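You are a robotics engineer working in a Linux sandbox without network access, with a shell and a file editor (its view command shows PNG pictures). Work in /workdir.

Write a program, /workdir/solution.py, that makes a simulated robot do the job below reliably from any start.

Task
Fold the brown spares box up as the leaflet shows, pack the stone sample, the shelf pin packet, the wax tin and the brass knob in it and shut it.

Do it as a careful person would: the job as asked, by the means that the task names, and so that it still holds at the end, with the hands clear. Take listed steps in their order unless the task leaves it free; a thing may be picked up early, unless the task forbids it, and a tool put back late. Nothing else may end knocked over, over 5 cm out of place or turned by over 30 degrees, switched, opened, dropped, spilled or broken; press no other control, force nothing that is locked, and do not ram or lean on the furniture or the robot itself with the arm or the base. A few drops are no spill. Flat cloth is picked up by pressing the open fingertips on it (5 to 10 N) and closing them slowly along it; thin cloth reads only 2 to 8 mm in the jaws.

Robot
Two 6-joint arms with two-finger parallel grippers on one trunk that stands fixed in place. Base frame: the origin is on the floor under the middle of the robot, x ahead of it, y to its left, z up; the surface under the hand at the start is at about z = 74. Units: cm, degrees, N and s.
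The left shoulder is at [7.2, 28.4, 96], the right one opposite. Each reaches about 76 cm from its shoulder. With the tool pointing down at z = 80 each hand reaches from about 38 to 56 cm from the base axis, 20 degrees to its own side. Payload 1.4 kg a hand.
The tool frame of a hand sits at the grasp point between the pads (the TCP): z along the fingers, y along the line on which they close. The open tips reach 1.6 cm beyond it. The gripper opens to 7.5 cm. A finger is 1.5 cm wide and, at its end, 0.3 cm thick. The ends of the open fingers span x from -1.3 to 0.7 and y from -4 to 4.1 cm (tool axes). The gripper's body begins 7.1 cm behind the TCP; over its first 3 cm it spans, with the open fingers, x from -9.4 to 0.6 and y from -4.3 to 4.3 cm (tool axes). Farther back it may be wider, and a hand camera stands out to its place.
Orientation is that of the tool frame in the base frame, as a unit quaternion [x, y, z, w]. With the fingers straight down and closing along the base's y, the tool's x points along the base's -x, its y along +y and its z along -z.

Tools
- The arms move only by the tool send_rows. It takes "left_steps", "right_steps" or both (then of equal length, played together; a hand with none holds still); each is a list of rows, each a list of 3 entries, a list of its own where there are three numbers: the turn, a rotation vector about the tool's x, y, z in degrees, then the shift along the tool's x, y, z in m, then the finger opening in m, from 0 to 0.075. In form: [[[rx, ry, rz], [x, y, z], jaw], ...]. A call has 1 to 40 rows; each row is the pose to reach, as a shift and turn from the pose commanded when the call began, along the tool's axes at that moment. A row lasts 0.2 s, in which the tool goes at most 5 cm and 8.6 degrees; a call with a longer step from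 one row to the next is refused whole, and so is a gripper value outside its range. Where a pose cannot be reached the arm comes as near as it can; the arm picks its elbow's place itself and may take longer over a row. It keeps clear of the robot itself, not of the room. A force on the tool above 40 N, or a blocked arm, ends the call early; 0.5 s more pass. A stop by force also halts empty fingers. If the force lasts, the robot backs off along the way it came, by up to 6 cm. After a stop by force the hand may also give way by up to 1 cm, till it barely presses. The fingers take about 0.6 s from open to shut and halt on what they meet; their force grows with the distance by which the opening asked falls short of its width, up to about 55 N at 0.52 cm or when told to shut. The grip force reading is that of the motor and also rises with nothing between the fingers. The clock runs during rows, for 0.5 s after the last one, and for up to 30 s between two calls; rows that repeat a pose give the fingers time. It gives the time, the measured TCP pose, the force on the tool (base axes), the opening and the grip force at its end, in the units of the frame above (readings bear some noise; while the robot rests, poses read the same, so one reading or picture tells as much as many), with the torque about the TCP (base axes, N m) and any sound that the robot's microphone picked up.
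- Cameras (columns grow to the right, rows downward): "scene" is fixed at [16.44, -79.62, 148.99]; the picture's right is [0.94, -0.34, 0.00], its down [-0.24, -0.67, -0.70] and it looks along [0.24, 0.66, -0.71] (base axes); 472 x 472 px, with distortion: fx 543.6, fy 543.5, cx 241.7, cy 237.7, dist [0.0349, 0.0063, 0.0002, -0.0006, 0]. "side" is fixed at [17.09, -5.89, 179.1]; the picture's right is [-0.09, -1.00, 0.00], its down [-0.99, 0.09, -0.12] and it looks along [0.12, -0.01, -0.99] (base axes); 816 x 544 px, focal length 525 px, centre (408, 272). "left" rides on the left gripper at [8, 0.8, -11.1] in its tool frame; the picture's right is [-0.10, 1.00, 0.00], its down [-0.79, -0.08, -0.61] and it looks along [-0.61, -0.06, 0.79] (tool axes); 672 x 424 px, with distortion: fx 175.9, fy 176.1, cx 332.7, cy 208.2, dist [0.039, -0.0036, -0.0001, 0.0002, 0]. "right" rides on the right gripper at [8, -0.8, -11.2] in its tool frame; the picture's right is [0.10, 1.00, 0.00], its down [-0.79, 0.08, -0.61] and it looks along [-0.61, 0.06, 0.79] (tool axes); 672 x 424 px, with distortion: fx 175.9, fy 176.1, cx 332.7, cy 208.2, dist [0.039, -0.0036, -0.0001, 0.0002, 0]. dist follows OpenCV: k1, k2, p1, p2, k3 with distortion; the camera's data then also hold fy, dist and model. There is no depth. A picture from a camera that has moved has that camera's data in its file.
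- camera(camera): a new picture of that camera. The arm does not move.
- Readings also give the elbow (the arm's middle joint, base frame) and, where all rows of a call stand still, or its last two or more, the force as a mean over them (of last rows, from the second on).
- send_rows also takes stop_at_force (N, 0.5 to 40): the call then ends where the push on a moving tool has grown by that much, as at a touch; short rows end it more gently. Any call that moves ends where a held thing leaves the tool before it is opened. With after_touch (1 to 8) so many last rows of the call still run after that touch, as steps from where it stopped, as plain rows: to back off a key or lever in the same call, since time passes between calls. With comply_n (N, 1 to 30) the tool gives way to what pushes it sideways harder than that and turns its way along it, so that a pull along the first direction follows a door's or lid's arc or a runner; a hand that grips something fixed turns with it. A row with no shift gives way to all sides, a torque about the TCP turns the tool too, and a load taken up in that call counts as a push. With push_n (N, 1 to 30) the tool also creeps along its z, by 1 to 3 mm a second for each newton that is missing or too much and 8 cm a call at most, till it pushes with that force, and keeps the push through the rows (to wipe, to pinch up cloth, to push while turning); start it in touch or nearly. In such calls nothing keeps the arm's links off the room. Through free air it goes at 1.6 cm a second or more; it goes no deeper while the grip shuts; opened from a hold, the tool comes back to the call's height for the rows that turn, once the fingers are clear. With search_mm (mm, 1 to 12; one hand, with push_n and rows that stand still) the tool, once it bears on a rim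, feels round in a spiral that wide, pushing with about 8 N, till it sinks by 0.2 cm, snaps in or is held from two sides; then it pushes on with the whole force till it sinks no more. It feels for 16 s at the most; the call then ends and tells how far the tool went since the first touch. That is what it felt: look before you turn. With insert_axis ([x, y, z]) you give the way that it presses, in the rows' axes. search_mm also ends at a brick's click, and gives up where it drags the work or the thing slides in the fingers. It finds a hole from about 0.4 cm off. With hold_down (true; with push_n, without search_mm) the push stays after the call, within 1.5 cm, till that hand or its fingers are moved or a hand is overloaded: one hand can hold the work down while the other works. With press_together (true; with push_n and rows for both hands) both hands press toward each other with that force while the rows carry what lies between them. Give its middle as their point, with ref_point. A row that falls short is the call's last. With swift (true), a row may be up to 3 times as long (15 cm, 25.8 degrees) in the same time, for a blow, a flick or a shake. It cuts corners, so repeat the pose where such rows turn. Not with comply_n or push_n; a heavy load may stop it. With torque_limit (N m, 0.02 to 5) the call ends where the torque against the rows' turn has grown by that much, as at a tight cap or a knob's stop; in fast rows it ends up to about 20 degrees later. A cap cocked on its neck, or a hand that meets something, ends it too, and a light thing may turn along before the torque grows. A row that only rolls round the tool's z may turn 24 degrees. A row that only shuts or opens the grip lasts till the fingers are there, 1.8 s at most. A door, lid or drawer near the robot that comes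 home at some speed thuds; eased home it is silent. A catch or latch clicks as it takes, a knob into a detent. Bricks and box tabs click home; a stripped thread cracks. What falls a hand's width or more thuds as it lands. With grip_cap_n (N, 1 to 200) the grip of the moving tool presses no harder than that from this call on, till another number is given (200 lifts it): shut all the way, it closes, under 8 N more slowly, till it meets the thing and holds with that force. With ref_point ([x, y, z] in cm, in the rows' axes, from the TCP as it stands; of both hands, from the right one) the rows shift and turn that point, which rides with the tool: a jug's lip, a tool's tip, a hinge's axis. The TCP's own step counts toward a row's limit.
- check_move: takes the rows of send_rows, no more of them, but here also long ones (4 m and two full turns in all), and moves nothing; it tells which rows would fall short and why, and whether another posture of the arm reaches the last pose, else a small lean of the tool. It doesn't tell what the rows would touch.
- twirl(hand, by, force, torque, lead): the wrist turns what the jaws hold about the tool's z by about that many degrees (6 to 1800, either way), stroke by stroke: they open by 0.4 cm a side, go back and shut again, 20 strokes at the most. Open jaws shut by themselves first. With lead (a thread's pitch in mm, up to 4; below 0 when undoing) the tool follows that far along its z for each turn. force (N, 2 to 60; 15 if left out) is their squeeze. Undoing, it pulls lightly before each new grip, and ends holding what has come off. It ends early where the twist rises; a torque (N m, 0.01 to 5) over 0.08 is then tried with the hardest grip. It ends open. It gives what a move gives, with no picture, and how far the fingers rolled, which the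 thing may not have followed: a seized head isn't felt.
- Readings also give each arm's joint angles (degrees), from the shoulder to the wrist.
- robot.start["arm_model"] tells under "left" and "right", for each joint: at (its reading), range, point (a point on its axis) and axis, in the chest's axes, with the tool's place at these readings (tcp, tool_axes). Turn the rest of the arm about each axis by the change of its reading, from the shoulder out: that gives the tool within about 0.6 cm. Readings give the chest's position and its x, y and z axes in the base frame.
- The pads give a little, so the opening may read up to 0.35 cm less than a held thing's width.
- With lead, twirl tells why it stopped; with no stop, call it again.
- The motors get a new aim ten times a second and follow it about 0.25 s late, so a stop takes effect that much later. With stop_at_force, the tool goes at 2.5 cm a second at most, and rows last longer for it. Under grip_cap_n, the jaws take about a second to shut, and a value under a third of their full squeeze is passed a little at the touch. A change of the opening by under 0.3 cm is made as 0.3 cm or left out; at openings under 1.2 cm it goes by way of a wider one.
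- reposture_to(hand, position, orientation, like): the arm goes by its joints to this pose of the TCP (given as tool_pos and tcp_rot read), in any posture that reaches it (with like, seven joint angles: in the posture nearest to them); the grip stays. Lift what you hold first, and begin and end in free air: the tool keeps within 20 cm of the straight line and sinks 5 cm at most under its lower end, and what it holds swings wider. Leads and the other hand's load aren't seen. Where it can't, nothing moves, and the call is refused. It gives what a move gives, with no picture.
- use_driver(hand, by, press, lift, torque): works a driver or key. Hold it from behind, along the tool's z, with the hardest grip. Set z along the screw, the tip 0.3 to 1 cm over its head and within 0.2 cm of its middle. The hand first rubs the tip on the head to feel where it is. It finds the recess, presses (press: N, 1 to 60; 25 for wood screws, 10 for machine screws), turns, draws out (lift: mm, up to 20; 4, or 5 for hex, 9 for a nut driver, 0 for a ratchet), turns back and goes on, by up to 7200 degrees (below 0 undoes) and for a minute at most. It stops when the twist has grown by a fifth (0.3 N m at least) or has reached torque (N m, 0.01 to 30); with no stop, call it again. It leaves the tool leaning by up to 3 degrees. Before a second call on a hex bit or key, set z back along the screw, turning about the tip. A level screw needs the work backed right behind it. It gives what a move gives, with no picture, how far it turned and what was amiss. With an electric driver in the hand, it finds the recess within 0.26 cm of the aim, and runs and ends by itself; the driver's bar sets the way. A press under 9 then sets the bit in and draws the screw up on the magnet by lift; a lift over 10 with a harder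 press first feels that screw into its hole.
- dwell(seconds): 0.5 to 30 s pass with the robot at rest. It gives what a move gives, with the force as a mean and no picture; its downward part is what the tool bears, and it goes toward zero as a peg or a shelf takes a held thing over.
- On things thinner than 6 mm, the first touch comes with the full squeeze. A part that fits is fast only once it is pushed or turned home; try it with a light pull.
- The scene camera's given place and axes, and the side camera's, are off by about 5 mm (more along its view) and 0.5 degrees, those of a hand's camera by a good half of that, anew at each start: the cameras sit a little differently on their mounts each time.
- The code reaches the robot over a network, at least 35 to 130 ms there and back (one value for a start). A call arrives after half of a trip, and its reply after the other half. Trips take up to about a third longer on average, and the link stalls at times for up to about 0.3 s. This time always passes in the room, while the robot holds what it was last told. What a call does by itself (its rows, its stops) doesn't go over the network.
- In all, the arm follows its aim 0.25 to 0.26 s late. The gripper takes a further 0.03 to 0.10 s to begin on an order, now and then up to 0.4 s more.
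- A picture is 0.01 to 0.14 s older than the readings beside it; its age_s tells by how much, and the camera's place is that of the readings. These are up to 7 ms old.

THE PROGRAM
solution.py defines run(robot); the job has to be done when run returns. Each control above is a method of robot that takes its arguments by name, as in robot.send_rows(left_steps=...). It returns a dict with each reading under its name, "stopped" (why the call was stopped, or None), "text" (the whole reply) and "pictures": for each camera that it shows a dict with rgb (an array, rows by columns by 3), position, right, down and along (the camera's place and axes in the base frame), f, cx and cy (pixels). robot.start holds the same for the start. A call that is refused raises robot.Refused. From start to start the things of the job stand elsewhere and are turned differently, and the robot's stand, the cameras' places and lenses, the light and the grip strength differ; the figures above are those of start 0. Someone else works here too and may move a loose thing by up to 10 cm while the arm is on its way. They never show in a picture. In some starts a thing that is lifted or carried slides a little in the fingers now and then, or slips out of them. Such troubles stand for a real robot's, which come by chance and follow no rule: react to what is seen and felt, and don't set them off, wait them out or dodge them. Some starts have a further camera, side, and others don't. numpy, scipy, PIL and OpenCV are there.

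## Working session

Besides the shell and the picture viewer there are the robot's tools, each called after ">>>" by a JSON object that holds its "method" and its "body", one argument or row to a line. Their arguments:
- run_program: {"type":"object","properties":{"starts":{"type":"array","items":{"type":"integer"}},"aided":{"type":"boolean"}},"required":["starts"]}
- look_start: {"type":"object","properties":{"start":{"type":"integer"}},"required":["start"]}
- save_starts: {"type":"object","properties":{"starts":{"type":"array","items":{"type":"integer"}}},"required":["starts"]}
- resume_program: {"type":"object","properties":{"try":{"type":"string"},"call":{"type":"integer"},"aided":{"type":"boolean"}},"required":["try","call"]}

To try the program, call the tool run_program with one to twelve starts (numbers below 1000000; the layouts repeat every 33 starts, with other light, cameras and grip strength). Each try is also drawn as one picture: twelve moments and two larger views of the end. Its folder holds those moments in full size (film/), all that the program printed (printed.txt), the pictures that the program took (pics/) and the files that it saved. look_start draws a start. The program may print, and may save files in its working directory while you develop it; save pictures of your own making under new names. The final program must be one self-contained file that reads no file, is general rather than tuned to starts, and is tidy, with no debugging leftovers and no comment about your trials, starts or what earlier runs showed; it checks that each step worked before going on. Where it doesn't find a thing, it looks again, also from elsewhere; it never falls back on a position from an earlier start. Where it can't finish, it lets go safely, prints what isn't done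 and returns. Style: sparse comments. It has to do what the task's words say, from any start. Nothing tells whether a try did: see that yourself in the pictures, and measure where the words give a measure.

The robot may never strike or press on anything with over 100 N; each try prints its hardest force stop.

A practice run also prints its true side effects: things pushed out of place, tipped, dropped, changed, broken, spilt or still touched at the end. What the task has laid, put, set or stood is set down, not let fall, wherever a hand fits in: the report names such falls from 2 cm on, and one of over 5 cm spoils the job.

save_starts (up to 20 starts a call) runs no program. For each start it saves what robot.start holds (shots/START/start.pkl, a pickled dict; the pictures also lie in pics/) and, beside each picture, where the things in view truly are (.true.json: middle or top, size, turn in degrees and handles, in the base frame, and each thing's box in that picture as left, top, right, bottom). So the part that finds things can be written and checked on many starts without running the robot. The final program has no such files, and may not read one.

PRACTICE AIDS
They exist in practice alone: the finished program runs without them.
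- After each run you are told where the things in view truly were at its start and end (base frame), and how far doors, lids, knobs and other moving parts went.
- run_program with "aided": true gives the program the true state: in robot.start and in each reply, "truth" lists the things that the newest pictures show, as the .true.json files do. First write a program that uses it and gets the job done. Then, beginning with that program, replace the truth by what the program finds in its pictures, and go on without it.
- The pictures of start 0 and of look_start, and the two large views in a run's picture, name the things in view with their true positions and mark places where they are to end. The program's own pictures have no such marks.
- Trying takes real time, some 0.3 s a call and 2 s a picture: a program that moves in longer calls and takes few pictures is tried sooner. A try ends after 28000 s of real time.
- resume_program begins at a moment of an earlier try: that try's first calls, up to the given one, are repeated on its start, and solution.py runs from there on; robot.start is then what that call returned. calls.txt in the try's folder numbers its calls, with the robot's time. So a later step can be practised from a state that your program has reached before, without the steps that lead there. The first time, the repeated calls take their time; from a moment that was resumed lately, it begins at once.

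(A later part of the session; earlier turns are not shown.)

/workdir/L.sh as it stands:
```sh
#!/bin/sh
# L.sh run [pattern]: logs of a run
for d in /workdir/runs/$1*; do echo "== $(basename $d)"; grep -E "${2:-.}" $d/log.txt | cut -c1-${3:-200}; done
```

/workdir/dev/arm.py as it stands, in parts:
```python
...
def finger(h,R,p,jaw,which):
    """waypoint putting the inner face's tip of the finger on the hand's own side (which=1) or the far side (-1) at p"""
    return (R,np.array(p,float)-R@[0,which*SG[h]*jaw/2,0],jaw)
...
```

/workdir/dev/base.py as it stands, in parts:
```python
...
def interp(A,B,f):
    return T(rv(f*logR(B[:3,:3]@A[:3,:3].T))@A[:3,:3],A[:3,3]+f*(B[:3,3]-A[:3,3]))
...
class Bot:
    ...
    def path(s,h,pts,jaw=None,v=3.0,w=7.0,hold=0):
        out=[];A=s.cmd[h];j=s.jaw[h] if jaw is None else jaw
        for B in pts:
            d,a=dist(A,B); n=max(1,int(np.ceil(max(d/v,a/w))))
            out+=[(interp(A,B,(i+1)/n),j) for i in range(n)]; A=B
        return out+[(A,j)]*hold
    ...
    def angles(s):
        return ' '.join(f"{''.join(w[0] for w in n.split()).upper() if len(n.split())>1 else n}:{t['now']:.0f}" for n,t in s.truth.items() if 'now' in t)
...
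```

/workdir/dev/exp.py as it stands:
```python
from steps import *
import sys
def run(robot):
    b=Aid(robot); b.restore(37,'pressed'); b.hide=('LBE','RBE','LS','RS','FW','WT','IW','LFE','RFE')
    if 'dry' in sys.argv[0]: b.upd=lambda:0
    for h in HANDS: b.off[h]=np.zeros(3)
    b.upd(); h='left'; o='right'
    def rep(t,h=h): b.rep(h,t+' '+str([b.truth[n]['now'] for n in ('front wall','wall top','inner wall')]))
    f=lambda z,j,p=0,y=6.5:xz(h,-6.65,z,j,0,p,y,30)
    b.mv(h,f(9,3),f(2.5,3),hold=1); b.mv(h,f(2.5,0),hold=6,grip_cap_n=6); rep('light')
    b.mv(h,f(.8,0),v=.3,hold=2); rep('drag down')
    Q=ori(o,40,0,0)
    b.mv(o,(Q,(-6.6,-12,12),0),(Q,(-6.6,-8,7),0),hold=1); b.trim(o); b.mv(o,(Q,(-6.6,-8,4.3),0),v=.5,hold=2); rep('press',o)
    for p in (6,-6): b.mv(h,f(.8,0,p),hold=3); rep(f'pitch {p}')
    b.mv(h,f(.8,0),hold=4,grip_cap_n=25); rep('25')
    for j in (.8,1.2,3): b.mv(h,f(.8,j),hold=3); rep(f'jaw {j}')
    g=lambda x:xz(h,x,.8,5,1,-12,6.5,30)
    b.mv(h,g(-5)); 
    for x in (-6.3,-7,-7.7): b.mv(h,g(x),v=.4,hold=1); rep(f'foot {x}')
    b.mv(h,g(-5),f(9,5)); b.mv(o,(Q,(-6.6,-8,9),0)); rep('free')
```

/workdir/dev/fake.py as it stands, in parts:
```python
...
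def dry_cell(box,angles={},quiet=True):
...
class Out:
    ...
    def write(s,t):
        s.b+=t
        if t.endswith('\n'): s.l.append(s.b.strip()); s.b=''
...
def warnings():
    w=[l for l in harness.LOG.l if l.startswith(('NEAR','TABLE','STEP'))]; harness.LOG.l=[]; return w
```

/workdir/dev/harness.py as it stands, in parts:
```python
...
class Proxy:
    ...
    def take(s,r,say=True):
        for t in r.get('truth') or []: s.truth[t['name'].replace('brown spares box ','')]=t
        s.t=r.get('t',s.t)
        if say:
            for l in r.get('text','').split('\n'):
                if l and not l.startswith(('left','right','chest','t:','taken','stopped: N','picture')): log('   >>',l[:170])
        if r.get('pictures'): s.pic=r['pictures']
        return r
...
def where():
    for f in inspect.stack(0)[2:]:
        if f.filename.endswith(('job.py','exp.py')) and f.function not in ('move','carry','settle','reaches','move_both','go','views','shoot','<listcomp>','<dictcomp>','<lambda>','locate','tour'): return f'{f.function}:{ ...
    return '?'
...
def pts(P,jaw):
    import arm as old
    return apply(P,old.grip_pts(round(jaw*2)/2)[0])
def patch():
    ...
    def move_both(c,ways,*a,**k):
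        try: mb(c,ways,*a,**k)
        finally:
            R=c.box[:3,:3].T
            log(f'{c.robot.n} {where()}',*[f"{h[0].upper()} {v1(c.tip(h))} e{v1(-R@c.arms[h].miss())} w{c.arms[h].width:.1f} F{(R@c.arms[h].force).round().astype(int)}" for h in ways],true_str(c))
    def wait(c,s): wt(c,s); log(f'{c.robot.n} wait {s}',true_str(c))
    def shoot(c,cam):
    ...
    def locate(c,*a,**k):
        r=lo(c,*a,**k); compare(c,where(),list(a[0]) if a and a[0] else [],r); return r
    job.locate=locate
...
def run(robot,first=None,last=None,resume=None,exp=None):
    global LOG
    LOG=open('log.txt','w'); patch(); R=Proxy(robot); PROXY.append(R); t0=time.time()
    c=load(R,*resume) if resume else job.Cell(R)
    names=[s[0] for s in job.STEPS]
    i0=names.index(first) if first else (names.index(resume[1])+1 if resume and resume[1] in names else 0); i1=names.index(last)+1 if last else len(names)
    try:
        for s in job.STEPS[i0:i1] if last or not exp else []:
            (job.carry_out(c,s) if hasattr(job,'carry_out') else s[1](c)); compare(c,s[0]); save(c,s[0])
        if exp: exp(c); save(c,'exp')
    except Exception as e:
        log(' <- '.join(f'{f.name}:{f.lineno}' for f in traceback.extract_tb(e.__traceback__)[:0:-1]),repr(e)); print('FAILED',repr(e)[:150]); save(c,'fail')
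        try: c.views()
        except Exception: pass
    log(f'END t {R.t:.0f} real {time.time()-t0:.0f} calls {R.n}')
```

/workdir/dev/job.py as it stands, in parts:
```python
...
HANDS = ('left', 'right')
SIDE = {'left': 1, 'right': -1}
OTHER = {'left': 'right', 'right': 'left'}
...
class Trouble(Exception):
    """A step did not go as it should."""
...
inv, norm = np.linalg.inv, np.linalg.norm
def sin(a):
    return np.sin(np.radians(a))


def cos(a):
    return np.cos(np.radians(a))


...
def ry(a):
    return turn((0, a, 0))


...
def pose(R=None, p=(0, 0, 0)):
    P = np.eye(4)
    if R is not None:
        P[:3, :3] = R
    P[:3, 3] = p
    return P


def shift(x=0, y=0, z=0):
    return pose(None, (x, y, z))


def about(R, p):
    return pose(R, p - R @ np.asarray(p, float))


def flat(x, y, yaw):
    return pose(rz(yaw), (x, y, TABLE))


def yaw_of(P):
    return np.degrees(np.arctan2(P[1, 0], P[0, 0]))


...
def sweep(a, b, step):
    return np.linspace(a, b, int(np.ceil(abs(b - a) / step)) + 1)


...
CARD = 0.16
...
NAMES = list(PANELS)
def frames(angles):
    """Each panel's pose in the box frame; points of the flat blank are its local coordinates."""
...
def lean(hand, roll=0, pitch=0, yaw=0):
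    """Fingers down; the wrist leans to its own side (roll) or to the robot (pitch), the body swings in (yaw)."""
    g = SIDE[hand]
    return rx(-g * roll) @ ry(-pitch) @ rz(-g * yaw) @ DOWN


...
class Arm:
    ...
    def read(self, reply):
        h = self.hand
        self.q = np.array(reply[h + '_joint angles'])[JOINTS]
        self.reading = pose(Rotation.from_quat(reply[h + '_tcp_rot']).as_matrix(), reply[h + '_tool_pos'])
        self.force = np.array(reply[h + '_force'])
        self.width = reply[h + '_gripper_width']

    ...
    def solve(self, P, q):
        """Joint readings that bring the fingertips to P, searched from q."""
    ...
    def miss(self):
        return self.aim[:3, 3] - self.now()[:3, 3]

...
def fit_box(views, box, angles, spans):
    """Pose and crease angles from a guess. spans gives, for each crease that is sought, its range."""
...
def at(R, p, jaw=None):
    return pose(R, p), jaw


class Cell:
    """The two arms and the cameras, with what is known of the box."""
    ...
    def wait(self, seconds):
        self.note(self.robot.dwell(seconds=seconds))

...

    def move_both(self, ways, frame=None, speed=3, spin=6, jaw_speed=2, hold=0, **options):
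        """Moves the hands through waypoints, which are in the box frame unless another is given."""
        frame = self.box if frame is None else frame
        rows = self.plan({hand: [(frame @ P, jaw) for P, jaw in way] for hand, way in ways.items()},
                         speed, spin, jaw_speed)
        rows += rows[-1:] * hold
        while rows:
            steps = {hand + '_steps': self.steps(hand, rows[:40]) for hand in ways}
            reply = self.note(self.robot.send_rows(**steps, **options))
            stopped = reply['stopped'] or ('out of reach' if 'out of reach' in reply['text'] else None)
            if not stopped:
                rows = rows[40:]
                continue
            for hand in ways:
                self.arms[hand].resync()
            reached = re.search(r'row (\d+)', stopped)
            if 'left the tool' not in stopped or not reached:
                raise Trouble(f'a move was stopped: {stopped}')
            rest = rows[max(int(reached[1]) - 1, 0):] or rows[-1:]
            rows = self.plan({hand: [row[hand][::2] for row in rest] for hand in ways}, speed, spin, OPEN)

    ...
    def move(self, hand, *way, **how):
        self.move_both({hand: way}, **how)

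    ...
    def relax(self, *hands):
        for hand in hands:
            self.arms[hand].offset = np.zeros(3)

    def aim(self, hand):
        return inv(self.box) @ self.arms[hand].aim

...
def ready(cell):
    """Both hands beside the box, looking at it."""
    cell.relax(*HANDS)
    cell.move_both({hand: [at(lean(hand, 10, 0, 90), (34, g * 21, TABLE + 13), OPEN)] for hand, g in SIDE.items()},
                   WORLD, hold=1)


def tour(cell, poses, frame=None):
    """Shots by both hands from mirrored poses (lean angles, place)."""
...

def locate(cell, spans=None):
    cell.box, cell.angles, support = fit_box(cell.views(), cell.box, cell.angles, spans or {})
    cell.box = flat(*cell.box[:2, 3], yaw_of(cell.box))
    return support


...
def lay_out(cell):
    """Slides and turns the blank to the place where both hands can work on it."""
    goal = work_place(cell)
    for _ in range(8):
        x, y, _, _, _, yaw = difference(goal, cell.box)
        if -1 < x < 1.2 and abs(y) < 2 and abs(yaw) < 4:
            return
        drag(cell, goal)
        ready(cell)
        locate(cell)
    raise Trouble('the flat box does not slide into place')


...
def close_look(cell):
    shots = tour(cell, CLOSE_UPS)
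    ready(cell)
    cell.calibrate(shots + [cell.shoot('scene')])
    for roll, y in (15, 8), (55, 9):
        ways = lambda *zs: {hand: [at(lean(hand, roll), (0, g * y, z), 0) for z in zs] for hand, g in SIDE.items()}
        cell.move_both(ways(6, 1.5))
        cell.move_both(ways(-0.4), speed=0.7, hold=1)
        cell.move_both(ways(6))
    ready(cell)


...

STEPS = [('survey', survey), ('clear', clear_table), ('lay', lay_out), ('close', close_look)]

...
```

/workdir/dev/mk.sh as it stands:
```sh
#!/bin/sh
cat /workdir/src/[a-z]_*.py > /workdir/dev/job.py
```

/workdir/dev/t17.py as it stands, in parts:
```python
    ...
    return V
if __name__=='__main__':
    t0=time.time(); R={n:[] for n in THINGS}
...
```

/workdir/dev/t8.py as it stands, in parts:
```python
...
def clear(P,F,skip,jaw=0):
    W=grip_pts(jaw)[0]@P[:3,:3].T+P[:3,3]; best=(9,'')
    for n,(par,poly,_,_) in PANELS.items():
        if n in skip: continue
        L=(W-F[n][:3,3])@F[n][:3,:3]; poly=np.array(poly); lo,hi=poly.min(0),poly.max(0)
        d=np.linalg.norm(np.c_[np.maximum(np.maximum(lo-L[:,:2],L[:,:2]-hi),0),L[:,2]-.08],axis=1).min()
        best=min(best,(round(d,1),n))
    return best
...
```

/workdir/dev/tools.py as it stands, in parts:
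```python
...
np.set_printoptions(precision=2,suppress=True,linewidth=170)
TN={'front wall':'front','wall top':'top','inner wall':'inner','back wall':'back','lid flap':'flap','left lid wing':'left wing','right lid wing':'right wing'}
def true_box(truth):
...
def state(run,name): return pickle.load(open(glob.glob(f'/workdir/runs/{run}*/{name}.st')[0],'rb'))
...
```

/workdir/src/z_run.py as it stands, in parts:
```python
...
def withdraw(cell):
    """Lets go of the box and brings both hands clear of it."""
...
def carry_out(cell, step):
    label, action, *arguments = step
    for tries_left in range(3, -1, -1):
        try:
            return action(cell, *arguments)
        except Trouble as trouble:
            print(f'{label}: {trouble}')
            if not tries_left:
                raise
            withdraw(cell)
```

View /workdir/v/a.png

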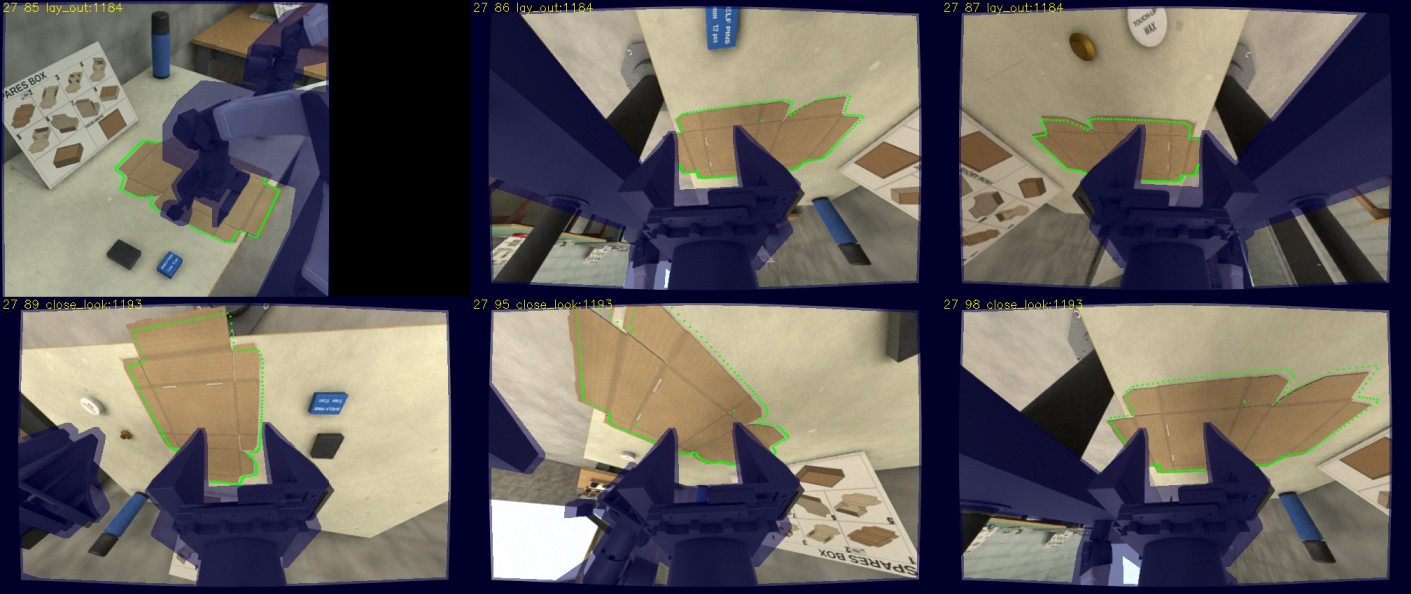

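```bash
cd /workdir
python3 - <<'E'
import re
p='src/f_blank.py'; s=open(p).read()
s=s[:s.index("    for roll, y in (15, 8), (55, 9):")]
open(p,'w').write(s)
p='src/d_cell.py'; s=open(p).read()
s=s[:s.index("def locate(")]+'''def locate(cell, views, spans):
    cell.box, cell.angles, support = fit_box(views, cell.box, cell.angles, spans)
    cell.box = flat(*cell.box[:2, 3], yaw_of(cell.box))
    return support
'''
open(p,'w').write(s)
p='src/f_blank.py'; s=open(p).read()
s=s.replace("        locate(cell)\n","        locate(cell, cell.views(), {})\n")
open(p,'w').write(s)
p='dev/harness.py'; s=open(p).read()
s=s.replace("list(a[0]) if a and a[0] else []","list(a[1])").replace("w{c.arms[h].width:.1f}","w{c.arms[h].width:.2f}")
s=s.replace("'locate','tour')","'locate','tour','look','take_card','let_go')")
open(p,'w').write(s)
E
cat > src/g_walls.py <<'E'


# ---------------------------------------------------------------- folding the walls

SPRING_BACK = 0.58
FROM_SIDE = (35, 0, 90), (0, 14, 12)
FROM_FRONT = (10, 25, 0), (-4, 12, 12)


def look(cell, spans, stops=(FROM_SIDE, FROM_FRONT)):
    """Measures the box's pose and the creases in spans with both hands."""
    cell.relax(*HANDS)
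    views = [shot.view for shot in tour(cell, stops)] + cell.views(['scene'])
    return locate(cell, views, spans)


def pinch(along, broad, p):
    """A fingertip pose at p, from the way the fingers point and the way their broad side goes."""
    z = np.array(along) / norm(along)
    y = np.cross(broad, z)
    y /= norm(y)
    return pose(np.c_[np.cross(y, z), y, z], p)


def drawn_back(P, distance):
    return P @ shift(z=-distance)


def astride(hand, x, z, jaw, finger=0, pitch=0, y=3, roll=18):
    """The jaws close along the box's X. (x, z) is their middle, or the tip of the near (-1) or far (1) finger."""
    middle = np.array([x, SIDE[hand] * y, z]) - finger * jaw / 2 * np.array([cos(pitch), 0, sin(pitch)])
    return at(ry(-pitch) @ lean(hand, roll, 0, 90), middle, jaw)


def shut_on_card(cell, hand, *way, force=200, most=0.45):
    cell.move(hand, *way, (way[-1][0], 0), speed=2, hold=3, grip_cap_n=force)
    if not 0.04 < cell.arms[hand].width < most:
        raise Trouble(f'the {hand} hand did not get hold of the card')


def take_card(cell, hand, P, force=200, gap=4):
    """Comes in along the fingers and pinches the card at P."""
    cell.move(hand, (drawn_back(P, 8), gap))
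    shut_on_card(cell, hand, (P, gap), force=force)


def let_go(cell, hand, gap=3, distance=8):
    P = cell.aim(hand)
    cell.move(hand, (P, gap), hold=1)
    cell.relax(hand)
    cell.move(hand, (drawn_back(P, distance), gap))


def side_grip(cell, hand, x, pitch=0, angle=88):
    g, name = SIDE[hand], hand + ' side'
    return frames({name: angle})[name] @ pinch((sin(pitch), -g * cos(pitch), 0), (1, 0, 0), (x, g * 12.6, CARD / 2))


def fold_side(cell, hand):
    """Levers the side's edge off the table with one finger, then pushes the side over till it stays upright."""
    g, name, other = SIDE[hand], hand + ' side', OTHER[hand]
    R = lean(hand, 55)

    def tip(y, z):
        return at(R, (0, g * y, z) - R[:, 1] * g * 2, 4)

    def arc(r, start, end):
        return [tip(10.1 + r * cos(a), r * sin(a)) for a in sweep(start, end, 8)]

    def press(z):
        return at(lean(other, 15), (0, -g * 3, z), 0)

    fold = 152
    for depth in 0.25, 0.5, 0.7, 0.9:
        rest = cell.angles.get(name, 0)
        cell.move_both({hand: [tip(17, 8)], other: [press(10)]})
        cell.move(other, press(1.2))
        cell.move(other, press(-0.8), speed=1)
        if rest < 15:
            cell.move(hand, tip(16.1, 1))
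            cell.move(hand, tip(16, -depth), tip(14.2, -depth), *arc(4.5, 8, 65), tip(16.5, 4.5), speed=1)
        cell.move(hand, tip(17, 0.6), tip(14, 0.6), *arc(4, 15, fold), hold=1)
        cell.wait(6)
        cell.move(hand, *arc(4, 130, 60), tip(16, 9))
        cell.move(other, press(11))
        look(cell, {name: (0, 110), hand + ' front ear': (-35, 5), hand + ' back ear': (-35, 5)})
        rest = cell.angles[name]
        if rest > 84.5:
            return
        if rest > 70:
            fold = min(fold + (87.5 - rest) / SPRING_BACK, 165)
    raise Trouble(f'the {name} does not stay up')


def fold_ear(cell, hand, end, fold):
    """Pinches the ear and turns it about its crease."""
    g, name, e = SIDE[hand], f'{hand} {end} ear', 1 if end == 'back' else -1
    G = pinch((0, -g, 0), (e, 0, 0), (e * 9.4, g * 13.3, CARD / 2))

    def grip(a):
        return frames({**cell.angles, name: a})[name] @ G

    rest = cell.angles[name]
    start = max(rest, 30) if end == 'front' else rest
    around = pose(grip(start)[:3, :3], grip(rest)[:3, 3])
    cell.move(hand, (drawn_back(grip(90 if end == 'front' else start), 8), 6), (drawn_back(around, 6), 6))
    shut_on_card(cell, hand, (around, 6), (grip(start), 3), force=20)
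    cell.move(hand, *[(grip(a), 0) for a in sweep(start, fold, 6.5)], spin=7)
    cell.wait(5)
    cell.move(hand, *[(grip(a), 0) for a in sweep(fold, SPRING_BACK * fold, 6.5)], spin=7)
    let_go(cell, hand, 2.5)
    cell.angles[name] = SPRING_BACK * fold


def fold_ears(cell, hand):
    other, folds = OTHER[hand], {'back': 146, 'front': 148}
    for _ in range(4):
        due = [end for end in folds if cell.angles[f'{hand} {end} ear'] < 76]
        if not due:
            return
        take_card(cell, other, side_grip(cell, other, -1), 20)
        for end in due:
            fold_ear(cell, hand, end, folds[end])
            folds[end] += 6
        let_go(cell, other)
        look(cell, {f'{hand} {end} ear': (-20, 110) for end in folds} | {hand + ' side': (70, 100)})
    raise Trouble(f'the {hand} ears do not stay in')


def tip_forward(cell, hand):
    """Tips the box onto its front, which creases the front wall and lifts its edge off the table."""
    G = side_grip(cell, hand, 0, -12, 85)

    def tipped(a):
        return shift(a / 8, 0, min(a / 25, 1)) @ about(ry(-a), (-6.95, 0, 0)) @ G, 0

    for most in 55, 62, 68:
        take_card(cell, hand, G)
        cell.move(hand, *[tipped(a) for a in sweep(5, most, 5)])
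        cell.wait(4)
        cell.move(hand, *[tipped(a) for a in sweep(most, 3, 5)])
        let_go(cell, hand)
        look(cell, {'front': (0, 50), hand + ' side': (70, 100)})
        if cell.angles['front'] > 16:
            return
    raise Trouble('the front wall does not come up')


def hold_down(cell, hand):
    """Holds the box by a side, pressing it on the table."""
    G = side_grip(cell, hand, 0)
    take_card(cell, hand, G, 40)
    cell.move(hand, (drawn_back(G, -0.5), 0))


def crease_top(cell, hand):
    """Pinches the inner wall, bends it back over the front wall and presses it flat."""
    other = OTHER[hand]

    def near(x, z, jaw=7.4, pitch=0):
        return astride(hand, x, z, jaw, -1, pitch)

    def bent(front, tilt, jaw=0):
        x, z = -6.95 - 4.8 * cos(front) + 2.3 * sin(tilt), 0.1 + 4.8 * sin(front) + 2.3 * cos(tilt)
        return near(x, z, jaw, -tilt)

    hold_down(cell, other)
    cell.move(hand, astride(hand, -10, 13, 7.4, y=12), near(-18.3, 9), near(-18.3, 2.3))
    cell.move(hand, *[near(-6.95 - 10.6 * cos(a), 10.7 * sin(a) - np.interp(a, (20, 62), (1.4, 3)))
                      for a in range(22, 95, 8)], speed=1.5)
    cell.move(hand, near(-6.6, 7.65, 0), jaw_speed=1, hold=2, grip_cap_n=200)
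    cell.move(hand, *[bent(*a) for a in ((100, 15), (100, 30), (80, 32), (55, 36), (30, 40), (4, 42))], speed=1)
    cell.move(hand, near(-9.8, 3.2, 4.5), speed=1, jaw_speed=0.5)
    for x, z in (-9, 2.6), (-8.6, 2.1), (-8.5, 1.7):
        cell.move(hand, near(x, z, 4.5), speed=0.5, hold=1)
    cell.wait(4)
    cell.move(hand, near(-9.5, 3.5, 4.5), near(-11.5, 5, 6), near(-12.5, 10, 6), speed=1)
    let_go(cell, other)
    look(cell, {'front': (5, 50), 'top': (0, 120), 'inner': (-10, 80)})
E
python3 - <<'E'
p='/workdir/src/z_run.py'; s=open(p).read()
s=s.replace("('close', close_look)]","""('close', close_look),
         ('sideR', fold_side, 'right'), ('sideL', fold_side, 'left'), ('earsL', fold_ears, 'left'),
         ('earsR', fold_ears, 'right'), ('tip', tip_forward, 'right'), ('crease', crease_top, 'left')]""")
open(p,'w').write(s)
E
dev/mk.sh
cat > dev/dry2.py <<'E'
# dry run of the fold steps: python3 dry2.py first last cx [cy yaw]
from fake import *
AFTER={'sideR':{'right side':87,'right front ear':-10,'right back ear':-10},'sideL':{'left side':87,'left front ear':-10,'left back ear':-10},
 'earsL':{'left front ear':85,'left back ear':84},'earsR':{'right front ear':85,'right back ear':84},'tip':{'front':24},'crease':{'top':85,'inner':4},
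 'roll':{'front':90,'top':92,'inner':87,'left front ear':90,'right front ear':90,'left side':90,'right side':90},'back':{'back':30,'lid':5},
 'wings':{'back':61,'lid':34,'flap':65,'left wing':90,'right wing':90},'shut':{'back':88,'lid':94,'flap':87}}
cur={}
def locate(c,v,s):
    c.angles.update(cur); return {n:np.array([10.,10]) for n in NAMES}
job.locate=locate
mb=job.Cell.move_both
def move_both(c,w,*a,**k):
    mb(c,w,*a,**k)
    for h in w:
        if c.arms[h].width<.1: c.arms[h].width=getattr(c,'held',0) or .15
job.Cell.move_both=move_both
def go(first,last,cx,cy=0,yaw=0,verbose=False):
    c=dry_cell(flat(cx,cy,yaw)); c.limit=cx+29.85; job.ready(c); names=[s[0] for s in job.STEPS]
    for s in job.STEPS[:names.index(last)+1]:
        if names.index(s[0])<names.index(first): c.angles.update(AFTER.get(s[0],{})); continue
        cur.clear(); cur.update(AFTER.get(s[0],{})); t=c.robot.t
        try: s[1](c,*s[2:]); print(s[0],round(c.robot.t-t),*sorted(set(warnings())))
        except Trouble as e:
            print(s[0],'!!',e,[f'{f.name}:{f.lineno}' for f in traceback.extract_tb(e.__traceback__) if f.filename.endswith('job.py') and f.name not in('move','move_both','plan','solve')]); warnings(); c.angles.update(cur)
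            c2=dry_cell(c.box,c.angles); c2.limit=c.limit; c=c2; job.ready(c)
    return c
if __name__=='__main__': go(sys.argv[1],sys.argv[2],*map(float,sys.argv[3:]))
E
cd dev && python3 dry2.py sideR crease 39 && python3 dry2.py sideR crease 32.5
```

```text
sideR 35
sideL 34
earsL 55
earsR 55
tip 25
crease 42 NEAR crease_top:1367 2.3
sideR 35
sideL 34
earsL !! the left hand would meet the robot at [23.4 10.7 83.5] ['fold_ears:1318', 'fold_ear:1301']
earsR !! the right hand would meet the robot at [ 23.4 -10.7  83.5] ['fold_ears:1318', 'fold_ear:1301']
tip 26
crease !! the left hand would meet the robot at [17.9  3.  83. ] ['crease_top:1363']
```

```bash
cd /workdir && cat > S.sh <<'E'
#!/bin/sh
# S.sh 'args': stub solution calling the harness
/workdir/dev/mk.sh
cat > /workdir/solution.py <<X
import sys
sys.path.insert(0,'/workdir/dev')
import harness
$2
def run(robot): harness.run(robot,$1)
X
E
chmod +x S.sh; ./S.sh "resume=(44,'close')"; grep STATE runs/044_start27/log.txt
```

```text
STATE survey call 16 t 12 | 44.7,9.8,9 
STATE clear call 78 t 114 | 44.7,9.8,9 
STATE lay call 87 t 128 | 40.6,1.9,3 
STATE close call 114 t 169 | 40.6,1.9,3 
```

>>> {"method": "resume_program", "body": {
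  "try": "044_start27",
  "call": 114,
  "aided": true
}}

```text
start 27: the program ran to its end; ended at 442 s after 114 calls; force stops 0; side effects: spares right side is still touched; picture: runs/045_start27/film.png
truly, at the start (base frame, cm): brown spares box middle [44.7, 9.8, 74.1], turned -81.0 degrees; stone sample middle [55.1, 30.5, 74.9], turned 66.0 degrees; brown spares box inside top [44.8, 9.9, 74.2], turned -81.0 degrees; shelf pin packet middle [69.1, 31.5, 74.9], turned -98.0 degrees; wax tin middle [54.6, -15.6, 74.9], turned 160.0 degrees; brass knob middle [39.7, -14.7, 75.0], turned 29.0 degrees; brown spares box right front ear middle [37.1, -4.2, 74.1], turned to -0.0 degrees (shut 90.0, open 0.0); brown spares box left front ear middle [33.2, 20.9, 74.1], turned to -0.0 degrees (shut 90.0, open 0.0); brown spares box right side middle [46.6, -2.7, 74.1], turned to 0.0 degrees (shut 90.0, open 0.0); brown spares box left side middle [42.7, 22.4, 74.1], turned to 0.0 degrees (shut 90.0, open 0.0); brown spares box inner wall middle [29.7, 7.5, 74.1], turned to -0.0 degrees (shut 90.0, open 0.0); brown spares box wall top middle [32.4, 7.9, 74.1], turned to -0.0 degrees (shut 90.0, open 0.0); brown spares box front wall middle [35.2, 8.4, 74.1], turned to -0.0 degrees (shut 90.0, open 0.0); brown spares box left back ear middle [52.1, 23.8, 74.1], turned to 0.0 degrees (shut 90.0, open 0.0); brown spares box right back ear middle [56.0, -1.2, 74.1], turned to 0.0 degrees (shut 90.0, open 0.0); brown spares box back wall middle [54.1, 11.3, 74.1], turned to -0.0 degrees (shut 90.0, open 0.0)
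truly, at the end (base frame, cm): brown spares box middle [39.8, 1.2, 74.1], turned -87.0 degrees; stone sample middle [48.2, 34.6, 74.9], turned 94.0 degrees; brown spares box inside top [40.0, 1.3, 74.2], turned -87.0 degrees; shelf pin packet middle [37.3, 30.5, 74.9], turned -89.0 degrees; wax tin middle [39.4, -29.4, 74.9], turned -149.0 degrees; brass knob middle [49.4, -25.4, 75.0], turned 9.0 degrees; brown spares box right side middle [40.4, -8.9, 76.7], turned to 88.3 degrees (shut 90.0, open 0.0); brown spares box left back ear middle [48.0, 9.6, 76.6], turned to 48.8 degrees (shut 90.0, open 0.0); brown spares box right back ear middle [49.8, -9.1, 76.7], turned to -14.7 degrees (shut 90.0, open 0.0); brown spares box right front ear middle [30.9, -10.1, 76.7], turned to -14.7 degrees (shut 90.0, open 0.0); brown spares box left side middle [39.3, 11.3, 76.7], turned to 91.2 degrees (shut 90.0, open 0.0); brown spares box left lid wing middle [58.3, 14.0, 74.1], turned to 0.0 degrees (shut 90.0, open 0.0); brown spares box back wall middle [49.4, 1.7, 74.1], turned to 0.0 degrees (shut 90.0, open 0.0); brown spares box front wall middle [30.3, 0.8, 74.1], turned to 0.0 degrees (shut 90.0, open 0.0); brown spares box lid middle [58.6, 2.2, 74.1], turned to -0.0 degrees (shut 90.0, open 0.0); brown spares box wall top middle [27.4, 0.6, 74.1], turned to -0.0 degrees (shut 90.0, open 0.0)
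truly, parts that move: brown spares box right front ear turns from 90 (shut) to 0 (open) degrees: -0 at the start, -33.8 to -0 on the way, -14.7 at the end; brown spares box left front ear turns from 90 (shut) to 0 (open) degrees: -0 at the start, -50.9 to -0 on the way, -24.6 at the end; brown spares box right side turns from 90 (shut) to 0 (open) degrees: 0 at the start, 0 to 151.4 on the way, 88.3 at the end; brown spares box left side turns from 90 (shut) to 0 (open) degrees: 0 at the start, 0 to 155.3 on the way, 91.2 at the end; brown spares box inner wall turns from 90 (shut) to 0 (open) degrees: -0 at the start, -0 to -0 on the way, -0 at the end; brown spares box wall top turns from 90 (shut) to 0 (open) degrees: -0 at the start, -0 to -0 on the way, -0 at the end; brown spares box front wall turns from 90 (shut) to 0 (open) degrees: -0 at the start, -0 to -0 on the way, 0 at the end; brown spares box left back ear turns from 90 (shut) to 0 (open) degrees: 0 at the start, -50.8 to 99.8 on the way, 48.8 at the end
earsL: a move was stopped: out of reach
earsL: the left hand did not get hold of the card
earsL: the left hand did not get hold of the card
earsL: the left hand did not get hold of the card
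FAILED Trouble('the left hand did not get hold of the card')
```

```bash
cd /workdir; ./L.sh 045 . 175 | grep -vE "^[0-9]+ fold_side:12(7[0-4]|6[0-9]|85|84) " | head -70
```

```text
== 045_start27
118 fold_side:1275 R -0.2,-15.0,2.7 e-0.2,-0.0,0.0 w4.00 F[0 0 1] | 40.6,1.9,3 
119 fold_side:1276 R 0.1,-15.4,6.2 e0.1,-0.1,0.0 w4.00 F[-4  1  2] | 40.6,1.9,3 RS:18
120 fold_side:1277 R -0.2,-5.5,3.8 e-0.2,-0.1,0.3 w4.00 F[-2 -5  6] | 40.6,1.9,3 RFE:-9 RS:143 RBE:-9
121 wait 6 | 40.6,1.9,3 RFE:-16 RBE:-16
122 fold_side:1279 R 0.3,-14.9,10.6 e0.3,-0.1,-0.1 w4.00 F[ 0  0 -2] | 40.6,1.8,3 RFE:-2 RS:85 RBE:-2
123 fold_side:1280 L 0.1,2.5,11.0 e0.1,-0.5,-0.0 w0.00 F[ 1  0 -1] | 40.6,1.8,3 
124 fold_side:1281 L -0.2,14.1,11.9 e-0.2,0.1,-0.1 w7.50 F[ 3 -1  0] R 0.0,-13.9,11.9 e0.0,0.1,-0.1 w7.50 F[3 1 0] | 40.6,1.8,3 
127 fold_side:1281 L -4.0,12.0,12.1 e-0.0,0.0,0.1 w7.50 F[-2  1 -1] R -4.0,-12.0,12.1 e0.0,0.0,0.1 w7.50 F[-1 -1 -1] | 40.6,1.8,3 
130 SEEN fold_side:1281 39.7,1.1,2.5 err -0.9,-0.6,-0.5 sup 483/489 RS:83[85](78/81) RFE:-2[-2](46/46) RBE:-2[-2](29/29)
134 fold_side:1277 R -0.3,-5.4,3.5 e-0.3,-0.2,0.5 w3.97 F[ 0 -8  9] | 40.6,1.8,3 RFE:-20 RS:148 RBE:-20
135 wait 6 | 40.6,1.8,3 RFE:-34 RS:151 RBE:-34
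136 fold_side:1279 R 0.3,-14.9,10.5 e0.3,-0.1,-0.1 w4.00 F[ 0  0 -1] | 40.6,1.8,3 RFE:-15 RS:90 RBE:-15
137 fold_side:1280 L 0.0,2.6,10.9 e0.0,-0.4,-0.1 w0.00 F[ 1 -1  0] | 40.6,1.8,3 
138 fold_side:1281 L -0.2,14.0,11.9 e-0.2,0.0,-0.1 w7.50 F[ 3 -1  0] R -0.0,-14.0,11.9 e-0.0,0.0,-0.1 w7.50 F[4 1 0] | 40.6,1.8,3 
141 fold_side:1281 L -4.1,12.0,12.1 e-0.1,0.0,0.1 w7.50 F[-2  1 -1] R -4.0,-12.0,12.0 e-0.0,0.0,0.0 w7.50 F[ 1 -1 -1] | 40.6,1.8,3 
144 SEEN fold_side:1281 39.7,1.1,2.4 err -0.9,-0.6,-0.6 sup 493/500 RS:88[90](80/82) RFE:-15[-15](47/49) RBE:-14[-15](31/31)
144 SEEN sideR 39.7,1.1,2.4 err -0.9,-0.6,-0.6
STATE sideR call 144 t 235 | 40.6,1.8,3 RFE:-15 RS:90 RBE:-15
148 fold_side:1275 L -0.3,14.9,2.6 e-0.3,-0.0,0.0 w4.00 F[0 0 1] | 40.6,1.8,3 
149 fold_side:1276 L -0.0,15.3,6.1 e-0.0,-0.1,-0.0 w4.00 F[-3 -1  1] | 40.6,1.8,3 
150 fold_side:1277 L -0.1,5.4,3.5 e-0.1,0.0,0.0 w4.00 F[-3  1  2] | 40.6,1.8,3 
151 wait 6 | 40.6,1.9,3 
152 fold_side:1279 L 0.2,14.9,10.5 e0.2,0.0,-0.2 w4.00 F[ 0  0 -2] | 40.5,1.9,3 
153 fold_side:1280 R 0.1,-2.6,11.0 e0.1,0.4,-0.0 w0.00 F[ 1  0 -1] | 40.5,1.9,3 
154 fold_side:1281 L -0.0,14.1,11.9 e-0.0,0.1,-0.1 w7.50 F[ 4 -1 -1] R -0.2,-14.1,11.8 e-0.2,-0.1,-0.2 w7.47 F[3 1 0] | 40.5,1.9,3 
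157 fold_side:1281 L -4.1,12.0,12.1 e-0.1,-0.0,0.1 w7.50 F[-2  1 -2] R -4.0,-12.0,12.1 e-0.0,-0.0,0.1 w7.47 F[-2 -2 -1] | 40.5,1.9,3 
160 SEEN fold_side:1281 39.7,1.1,2.5 err -0.9,-0.8,-0.5 sup 491/498 LS:-0[0](59/59) LFE:0[0](33/33) LBE:0[0](27/27)
164 fold_side:1275 L -0.3,15.0,2.8 e-0.3,0.0,0.1 w4.00 F[0 1 2] | 40.5,1.9,3 
165 fold_side:1276 L 0.1,15.4,6.1 e0.1,0.0,-0.0 w4.00 F[-2 -1  1] | 40.6,1.6,4 LS:11
166 fold_side:1277 L -0.2,5.5,3.8 e-0.2,0.1,0.3 w4.00 F[-2  6  7] | 40.6,1.6,4 LFE:-11 LS:144 LBE:-11
167 wait 6 | 40.6,1.6,4 LFE:-20 LS:146 LBE:-20
168 fold_side:1279 L -0.1,14.8,10.5 e-0.1,-0.1,-0.1 w4.00 F[ 0 -1 -2] | 40.6,1.6,4 LFE:-7 LS:86 LBE:-7
169 fold_side:1280 R 0.0,-2.6,11.0 e0.0,0.4,-0.0 w0.00 F[ 0  0 -2] | 40.6,1.6,4 
170 fold_side:1281 L -0.0,14.0,12.0 e-0.0,-0.0,-0.0 w7.50 F[4 0 0] R -0.4,-14.2,11.8 e-0.4,-0.2,-0.2 w7.50 F[ 0  0 -1] | 40.6,1.6,4 
173 fold_side:1281 L -4.1,12.0,12.1 e-0.1,0.0,0.1 w7.50 F[-2  3 -1] R -4.0,-12.0,12.1 e-0.0,0.0,0.1 w7.50 F[2 0 1] | 40.6,1.6,4 
176 SEEN fold_side:1281 39.7,0.8,2.7 err -0.9,-0.7,-1.3 sup 569/583 LS:84[86](91/93) LFE:-7[-7](54/54) LBE:-6[-7](37/37)
180 fold_side:1277 L -0.3,5.4,3.5 e-0.3,0.2,0.4 w3.97 F[-3 10  9] | 40.6,1.6,4 LFE:-27 LS:150 LBE:-27
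181 wait 6 | 40.6,1.6,4 LFE:-51 LS:155 LBE:-51
182 fold_side:1279 L 0.3,14.8,10.5 e0.3,-0.0,-0.1 w4.00 F[ 0 -1 -2] | 40.6,1.6,4 LFE:-25 LS:92 LBE:-25
183 fold_side:1280 R 0.1,-2.6,11.0 e0.1,0.4,0.0 w0.00 F[ 1  0 -2] | 40.6,1.6,4 
184 fold_side:1281 L 0.0,13.9,11.9 e0.0,-0.1,-0.1 w7.50 F[4 0 0] R -0.3,-14.1,11.9 e-0.3,-0.1,-0.1 w7.50 F[3 1 0] | 40.6,1.6,4 
187 fold_side:1281 L -4.1,12.0,12.1 e-0.1,0.0,0.1 w7.50 F[-1  1 -1] R -4.1,-12.0,12.0 e-0.1,0.0,0.0 w7.50 F[-2 -1  0] | 40.6,1.6,4 
190 SEEN fold_side:1281 39.7,0.8,2.7 err -1.0,-0.7,-1.3 sup 578/587 LS:92[92](90/92) LFE:-25[-25](47/47) LBE:-25[-25](41/41)
190 SEEN sideL 39.7,0.8,2.7 err -1.0,-0.7,-1.3
STATE sideL call 190 t 337 | 40.6,1.6,4 RFE:-15 LFE:-25 RS:90 LS:92 LBE:-25 RBE:-15
191 fold_ears:1316 R -0.5,-10.3,10.5 e0.5,0.2,-0.1 w4.68 F[-3  0  0] | 40.6,1.6,4 
192 shut_on_card:1231 R -1.1,-10.0,2.4 e-0.1,0.2,-0.1 w0.15 F[-4 -2  1] | 40.7,1.5,3 
193 fold_ear:1301 L 9.3,10.7,9.5 e0.2,-0.2,0.2 w5.98 F[0 0 0] | 40.7,1.5,3 
194 shut_on_card:1231 L 9.2,10.9,3.1 e0.1,-0.3,-0.3 w0.15 F[-4  2  1] | 40.7,1.5,3 
195 fold_ear:1303 L 6.4,7.3,3.1 e0.0,0.0,0.0 w0.15 F[ 4 -2 -1] | 40.6,1.6,3 RS:88 LBE:100
196 withdraw:1389 L 6.3,7.3,3.0 e-0.1,0.0,-0.1 w2.67 F[ 0  0 -1] | 40.6,1.6,3 LBE:86
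197 withdraw:1389 R -1.3,-10.1,2.3 e-0.2,-0.1,-0.1 w2.70 F[-3 -2  1] | 39.8,1.2,4 LBE:75
198 withdraw:1398 L -5.5,26.6,18.0 e0.0,0.1,-0.0 w2.64 F[2 0 0] | 39.6,1.1,5 LBE:49
200 withdraw:1398 R -8.3,-27.5,17.8 e-0.4,0.0,-0.2 w2.70 F[ 2  1 -1] | 39.6,1.1,5 
202 fold_ears:1316 R -1.2,-10.6,10.7 e-0.2,-0.2,0.1 w3.84 F[-5 -2 -1] | 39.6,1.1,5 
203 shut_on_card:1231 R -1.0,-10.3,2.5 e0.0,-0.1,-0.1 w0.15 F[2 1 3] | 39.8,1.2,3 
204 fold_ear:1301 L 9.2,11.0,9.6 e0.0,0.0,0.3 w6.01 F[-1  1  0] | 39.8,1.2,3 
205 shut_on_card:1231 L 9.4,11.2,3.1 e0.2,0.1,-0.2 w0.00 F[0 0 0] | 39.8,1.2,3 
206 withdraw:1389 L 9.2,11.3,3.0 e-0.2,0.1,-0.2 w2.45 F[ 4 -2 -1] | 39.8,1.2,3 
207 withdraw:1389 R -0.7,-10.2,2.4 e0.3,0.1,-0.1 w2.70 F[1 0 1] | 39.8,1.2,3 
208 withdraw:1398 L -5.8,26.5,17.9 e-0.3,0.0,-0.1 w2.45 F[3 0 1] | 39.8,1.2,3 
210 withdraw:1398 R -8.2,-27.3,17.9 e-0.2,0.2,-0.1 w2.70 F[ 3  0 -1] | 39.8,1.2,3 
212 fold_ears:1316 R -1.0,-10.5,10.6 e-0.0,-0.1,0.0 w4.00 F[-3 -1  0] | 39.8,1.2,3 
213 shut_on_card:1231 R -0.9,-10.2,2.5 e0.1,-0.1,-0.1 w0.15 F[1 0 1] | 39.8,1.2,3 
214 fold_ear:1301 L 9.1,11.0,9.3 e-0.0,0.1,-0.1 w6.04 F[ 4 -2  1] | 39.8,1.2,3 
215 shut_on_card:1231 L 9.3,11.3,3.1 e0.1,0.2,-0.2 w0.00 F[ 1 -2  0] | 39.8,1.2,3 
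216 withdraw:1389 L 9.3,11.2,2.9 e0.1,-0.1,-0.2 w2.51 F[ 4 -1  0] | 39.8,1.2,3 
217 withdraw:1389 R -0.9,-10.3,2.4 e0.0,-0.1,-0.1 w2.67 F[-3 -1  0] | 39.8,1.2,3 
218 withdraw:1398 L -5.6,26.5,18.0 e-0.1,0.0,0.0 w2.51 F[ 3 -1  1] | 39.8,1.2,3 
```

```bash
cd /workdir && sed -n '194,196p' runs/045_start27/calls.txt | cut -c1-400; sed -i "s/if l and not l.startswith((/if 'out of reach' in l or l and not l.startswith((/; s/log('   >>',l\[:170\])/log('   >>',l[:230])/" dev/harness.py; cd dev; cat > t23.py <<'E'
from tools import *
import harness
from scipy.spatial import cKDTree
st=state('045','sideL'); box=st['box']; A=st['angles']; arm=st['arms']['left']
G=pinch((0,-1,0),(1,0,0),(9.4,13.3,.08))
R=box@frames({'right side':88})['right side']@pinch((0,1,0),(1,0,0),(-1,-12.6,.08))
q=arm.q
for a in sweep(-25,146,13):
    P=box@frames({**A,'left back ear':a})['left back ear']@G
    try: q=arm.solve(P,q)
    except Trouble as e: print(e)
    print(round(a),q,cKDTree(harness.pts(R,0)).query(harness.pts(P,0))[0].min().round(1))
E
python3 t23.py
```

```text
194 350.9 s send_rows
195 355.9 s send_rows
196 357.5 s send_rows
-25 [17.73 61.42 55.65 64.76 90.86 43.93] 11.6
-13 [19.02 64.83 49.1  67.93 90.85 33.  ] 12.2
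-1 [20.47 67.92 43.14 70.84 90.83 22.24] 11.7
12 [22.04 70.38 38.37 73.19 90.81 11.59] 11.0
24 [23.67 71.78 35.7  74.53 90.79  1.01] 9.6
36 [25.32 71.68 35.99 74.4  90.76 -9.55] 7.6
48 [ 26.94  70.08  39.23  72.8   90.74 -20.15] 5.2
60 [ 28.49  67.48  44.45  70.22  90.71 -30.82] 3.4
73 [ 29.9   64.33  50.66  67.18  90.69 -41.62] 3.2
85 [ 31.14  60.92  57.32  63.96  90.67 -52.59] 3.6
97 [ 32.14  57.41  64.09  60.72  90.65 -63.8 ] 3.6
109 [ 32.86  53.9   70.75  57.59  90.64 -75.3 ] 3.2
122 [ 33.24  50.48  77.15  54.62  90.63 -87.13] 3.5
134 [ 33.23  47.23  83.12  51.89  90.63 -99.36] 4.3
146 [  32.79   44.23   88.54   49.47   90.64 -112.01] 5.6
```

```bash
cd /workdir && python3 - <<'E'
p='src/g_walls.py'; s=open(p).read()
a=s.index("def fold_side("); b=s.index("def hold_down(")
s=s[:a]+'''def fold_side(cell, attempt, hand):
    """Levers the side's edge off the table with one finger, then pushes the side over till it stays upright."""
    g, other, R = SIDE[hand], OTHER[hand], lean(hand, 55)
    rest = cell.angles.get(hand + ' side', 0)

    def tip(y, z):
        return at(R, (0, g * y, z) - R[:, 1] * g * 2, 4)

    def arc(r, start, end):
        return [tip(10.1 + r * cos(a), r * sin(a)) for a in sweep(start, end, 8)]

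    def press(z):
        return at(lean(other, 15), (0, -g * 3, z), 0)

    cell.move_both({hand: [tip(17, 8), tip(17, 3), tip(16.2, 1.2)] if rest < 15 else [tip(17, 8)],
                    other: [press(10), press(1.2)]})
    cell.move(other, press(-0.8), speed=1)
    if rest < 15:
        cell.move(hand, tip(16.2, -0.8), speed=0.7, hold=1)
        low = -1.2 - cell.arms[hand].miss()[2] - 0.1 * attempt
        cell.move(hand, tip(16, low), tip(14, low), speed=0.7)
        cell.move(hand, *arc(4.3, 8, 65), speed=0.8)
        cell.move(hand, tip(16.5, 4.5))
    fold = 156 + (min(2 * attempt + 88 - rest, 12) if rest > 70 else 0)
    cell.move(hand, tip(17, 0.6), tip(14, 0.6), *arc(4, 15, fold), hold=1)
    cell.wait(6)
    cell.move(hand, *arc(4, 130, 60), tip(16, 9))
    cell.move(other, press(11))


def fold_ear(cell, hand, end, fold):
    """Pinches the ear and turns it about its crease."""
    g, name, e = SIDE[hand], f'{hand} {end} ear', 1 if end == 'back' else -1
    G = pinch((0, -g, 0), (e, 0, 0), (e * 9.4, g * 13.3, CARD / 2))

    def grip(a):
        return frames({hand + ' side': 86, name: a})[name] @ G

    rest = cell.angles[name]
    start = max(rest, 28) if end == 'front' else rest
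    around = pose(grip(start)[:3, :3], grip(rest)[:3, 3])
    cell.move(hand, (drawn_back(grip(90 if end == 'front' else start), 8), 7), (drawn_back(around, 6), 7))
    shut_on_card(cell, hand, (around, 7), (grip(start), 3), force=20)
    cell.move(hand, *[(grip(a), 0) for a in sweep(start, fold, 6.5)], spin=7)
    cell.wait(5)
    cell.move(hand, *[(grip(a), 0) for a in sweep(fold, SPRING_BACK * fold, 6.5)], spin=7)
    let_go(cell, hand, 2.5)


def fold_ears(cell, attempt, hand):
    other = OTHER[hand]
    take_card(cell, other, side_grip(cell, other, -1, 0, 84), 20)
    for end in 'back', 'front':
        if cell.angles[f'{hand} {end} ear'] < EAR_IN:
            fold_ear(cell, hand, end, 146 + 2 * min(attempt, 2))
    let_go(cell, other)


def tip_forward(cell, attempt, hand):
    """Tips the box onto its front, which creases the front wall and lifts its edge off the table."""
    G, most = side_grip(cell, hand, 0, -12, 86), 55 + 4 * min(attempt, 3)

    def tipped(a):
        return shift(a / 8, 0, min(a / 25, 1)) @ about(ry(-a), (-6.95, 0, 0)) @ G, 0

    take_card(cell, hand, G)
    cell.move(hand, *[tipped(a) for a in sweep(5, most, 5)])
    cell.wait(4)
    cell.move(hand, *[tipped(a) for a in sweep(most, 3, 5)])
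    let_go(cell, hand)


'''+s[b:]
s=s.replace("SPRING_BACK = 0.58\n","SPRING_BACK = 0.58\nEAR_IN = 76\n")
s=s.replace("def crease_top(cell, hand):","def crease_top(cell, attempt, hand):")
s=s.replace("""    look(cell, {'front': (5, 50), 'top': (0, 120), 'inner': (-10, 80)})\n""","")
s+='''

def fold_till(cell, creases, action, *arguments):
    """Tries a fold, with a look after each try. creases gives the range to search and the least angle of each."""
    for attempt in range(5):
        try:
            action(cell, attempt, *arguments)
        except Trouble as trouble:
            print(trouble)
            withdraw(cell)
        look(cell, {name: limits[:2] for name, limits in creases.items()})
        short = [name for name, limits in creases.items() if cell.angles[name] < max(limits[2:], default=-180)]
        if not short:
            return
    raise Trouble(f'the {short[0]} does not stay folded')


def put_side_up(cell, hand):
    creases = {hand + ' side': (0, 110, 84), hand + ' front ear': (-40, 5), hand + ' back ear': (-40, 5)}
    fold_till(cell, creases, fold_side, hand)


def put_ears_in(cell, hand):
    creases = {f'{hand} {end} ear': (-30, 110, EAR_IN) for end in ('front', 'back')}
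    fold_till(cell, {**creases, 'left side': (70, 100), 'right side': (70, 100)}, fold_ears, hand)


def start_front(cell):
    fold_till(cell, {'front': (0, 50, 16), 'right side': (70, 100)}, tip_forward, 'right')


def start_inner(cell):
    fold_till(cell, {'front': (5, 50), 'top': (0, 120, 70), 'inner': (-10, 80)}, crease_top, 'left')
'''
open(p,'w').write(s)
p='src/z_run.py'; s=open(p).read()
s=s.replace("fold_side","put_side_up").replace("fold_ears","put_ears_in").replace("tip_forward, 'right'","start_front").replace("crease_top, 'left'","start_inner")
s=s.replace("for tries_left in range(3, -1, -1)","for tries_left in range(0 if action.__name__.startswith(('put','start')) else 3, -1, -1)")
open(p,'w').write(s)
p='dev/harness.py'; s=open(p).read()
s=s.replace("'take_card','let_go')","'take_card','let_go','shut_on_card')")
s=s.replace("            R=c.box[:3,:3].T\n","            R=c.box[:3,:3].T\n            if not any(f.function=='tour' for f in inspect.stack(0)[:3]):\n    ")
open(p,'w').write(s)
E
./S.sh "resume=(44,'close')"; cd dev; python3 dry2.py sideR crease 39
```

```text
sideR 36 TABLE fold_side:1275 -1.4
sideL 34 TABLE fold_side:1275 -1.4
earsL 56
earsR 56
tip 25
crease 42 NEAR crease_top:1350 2.3
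```

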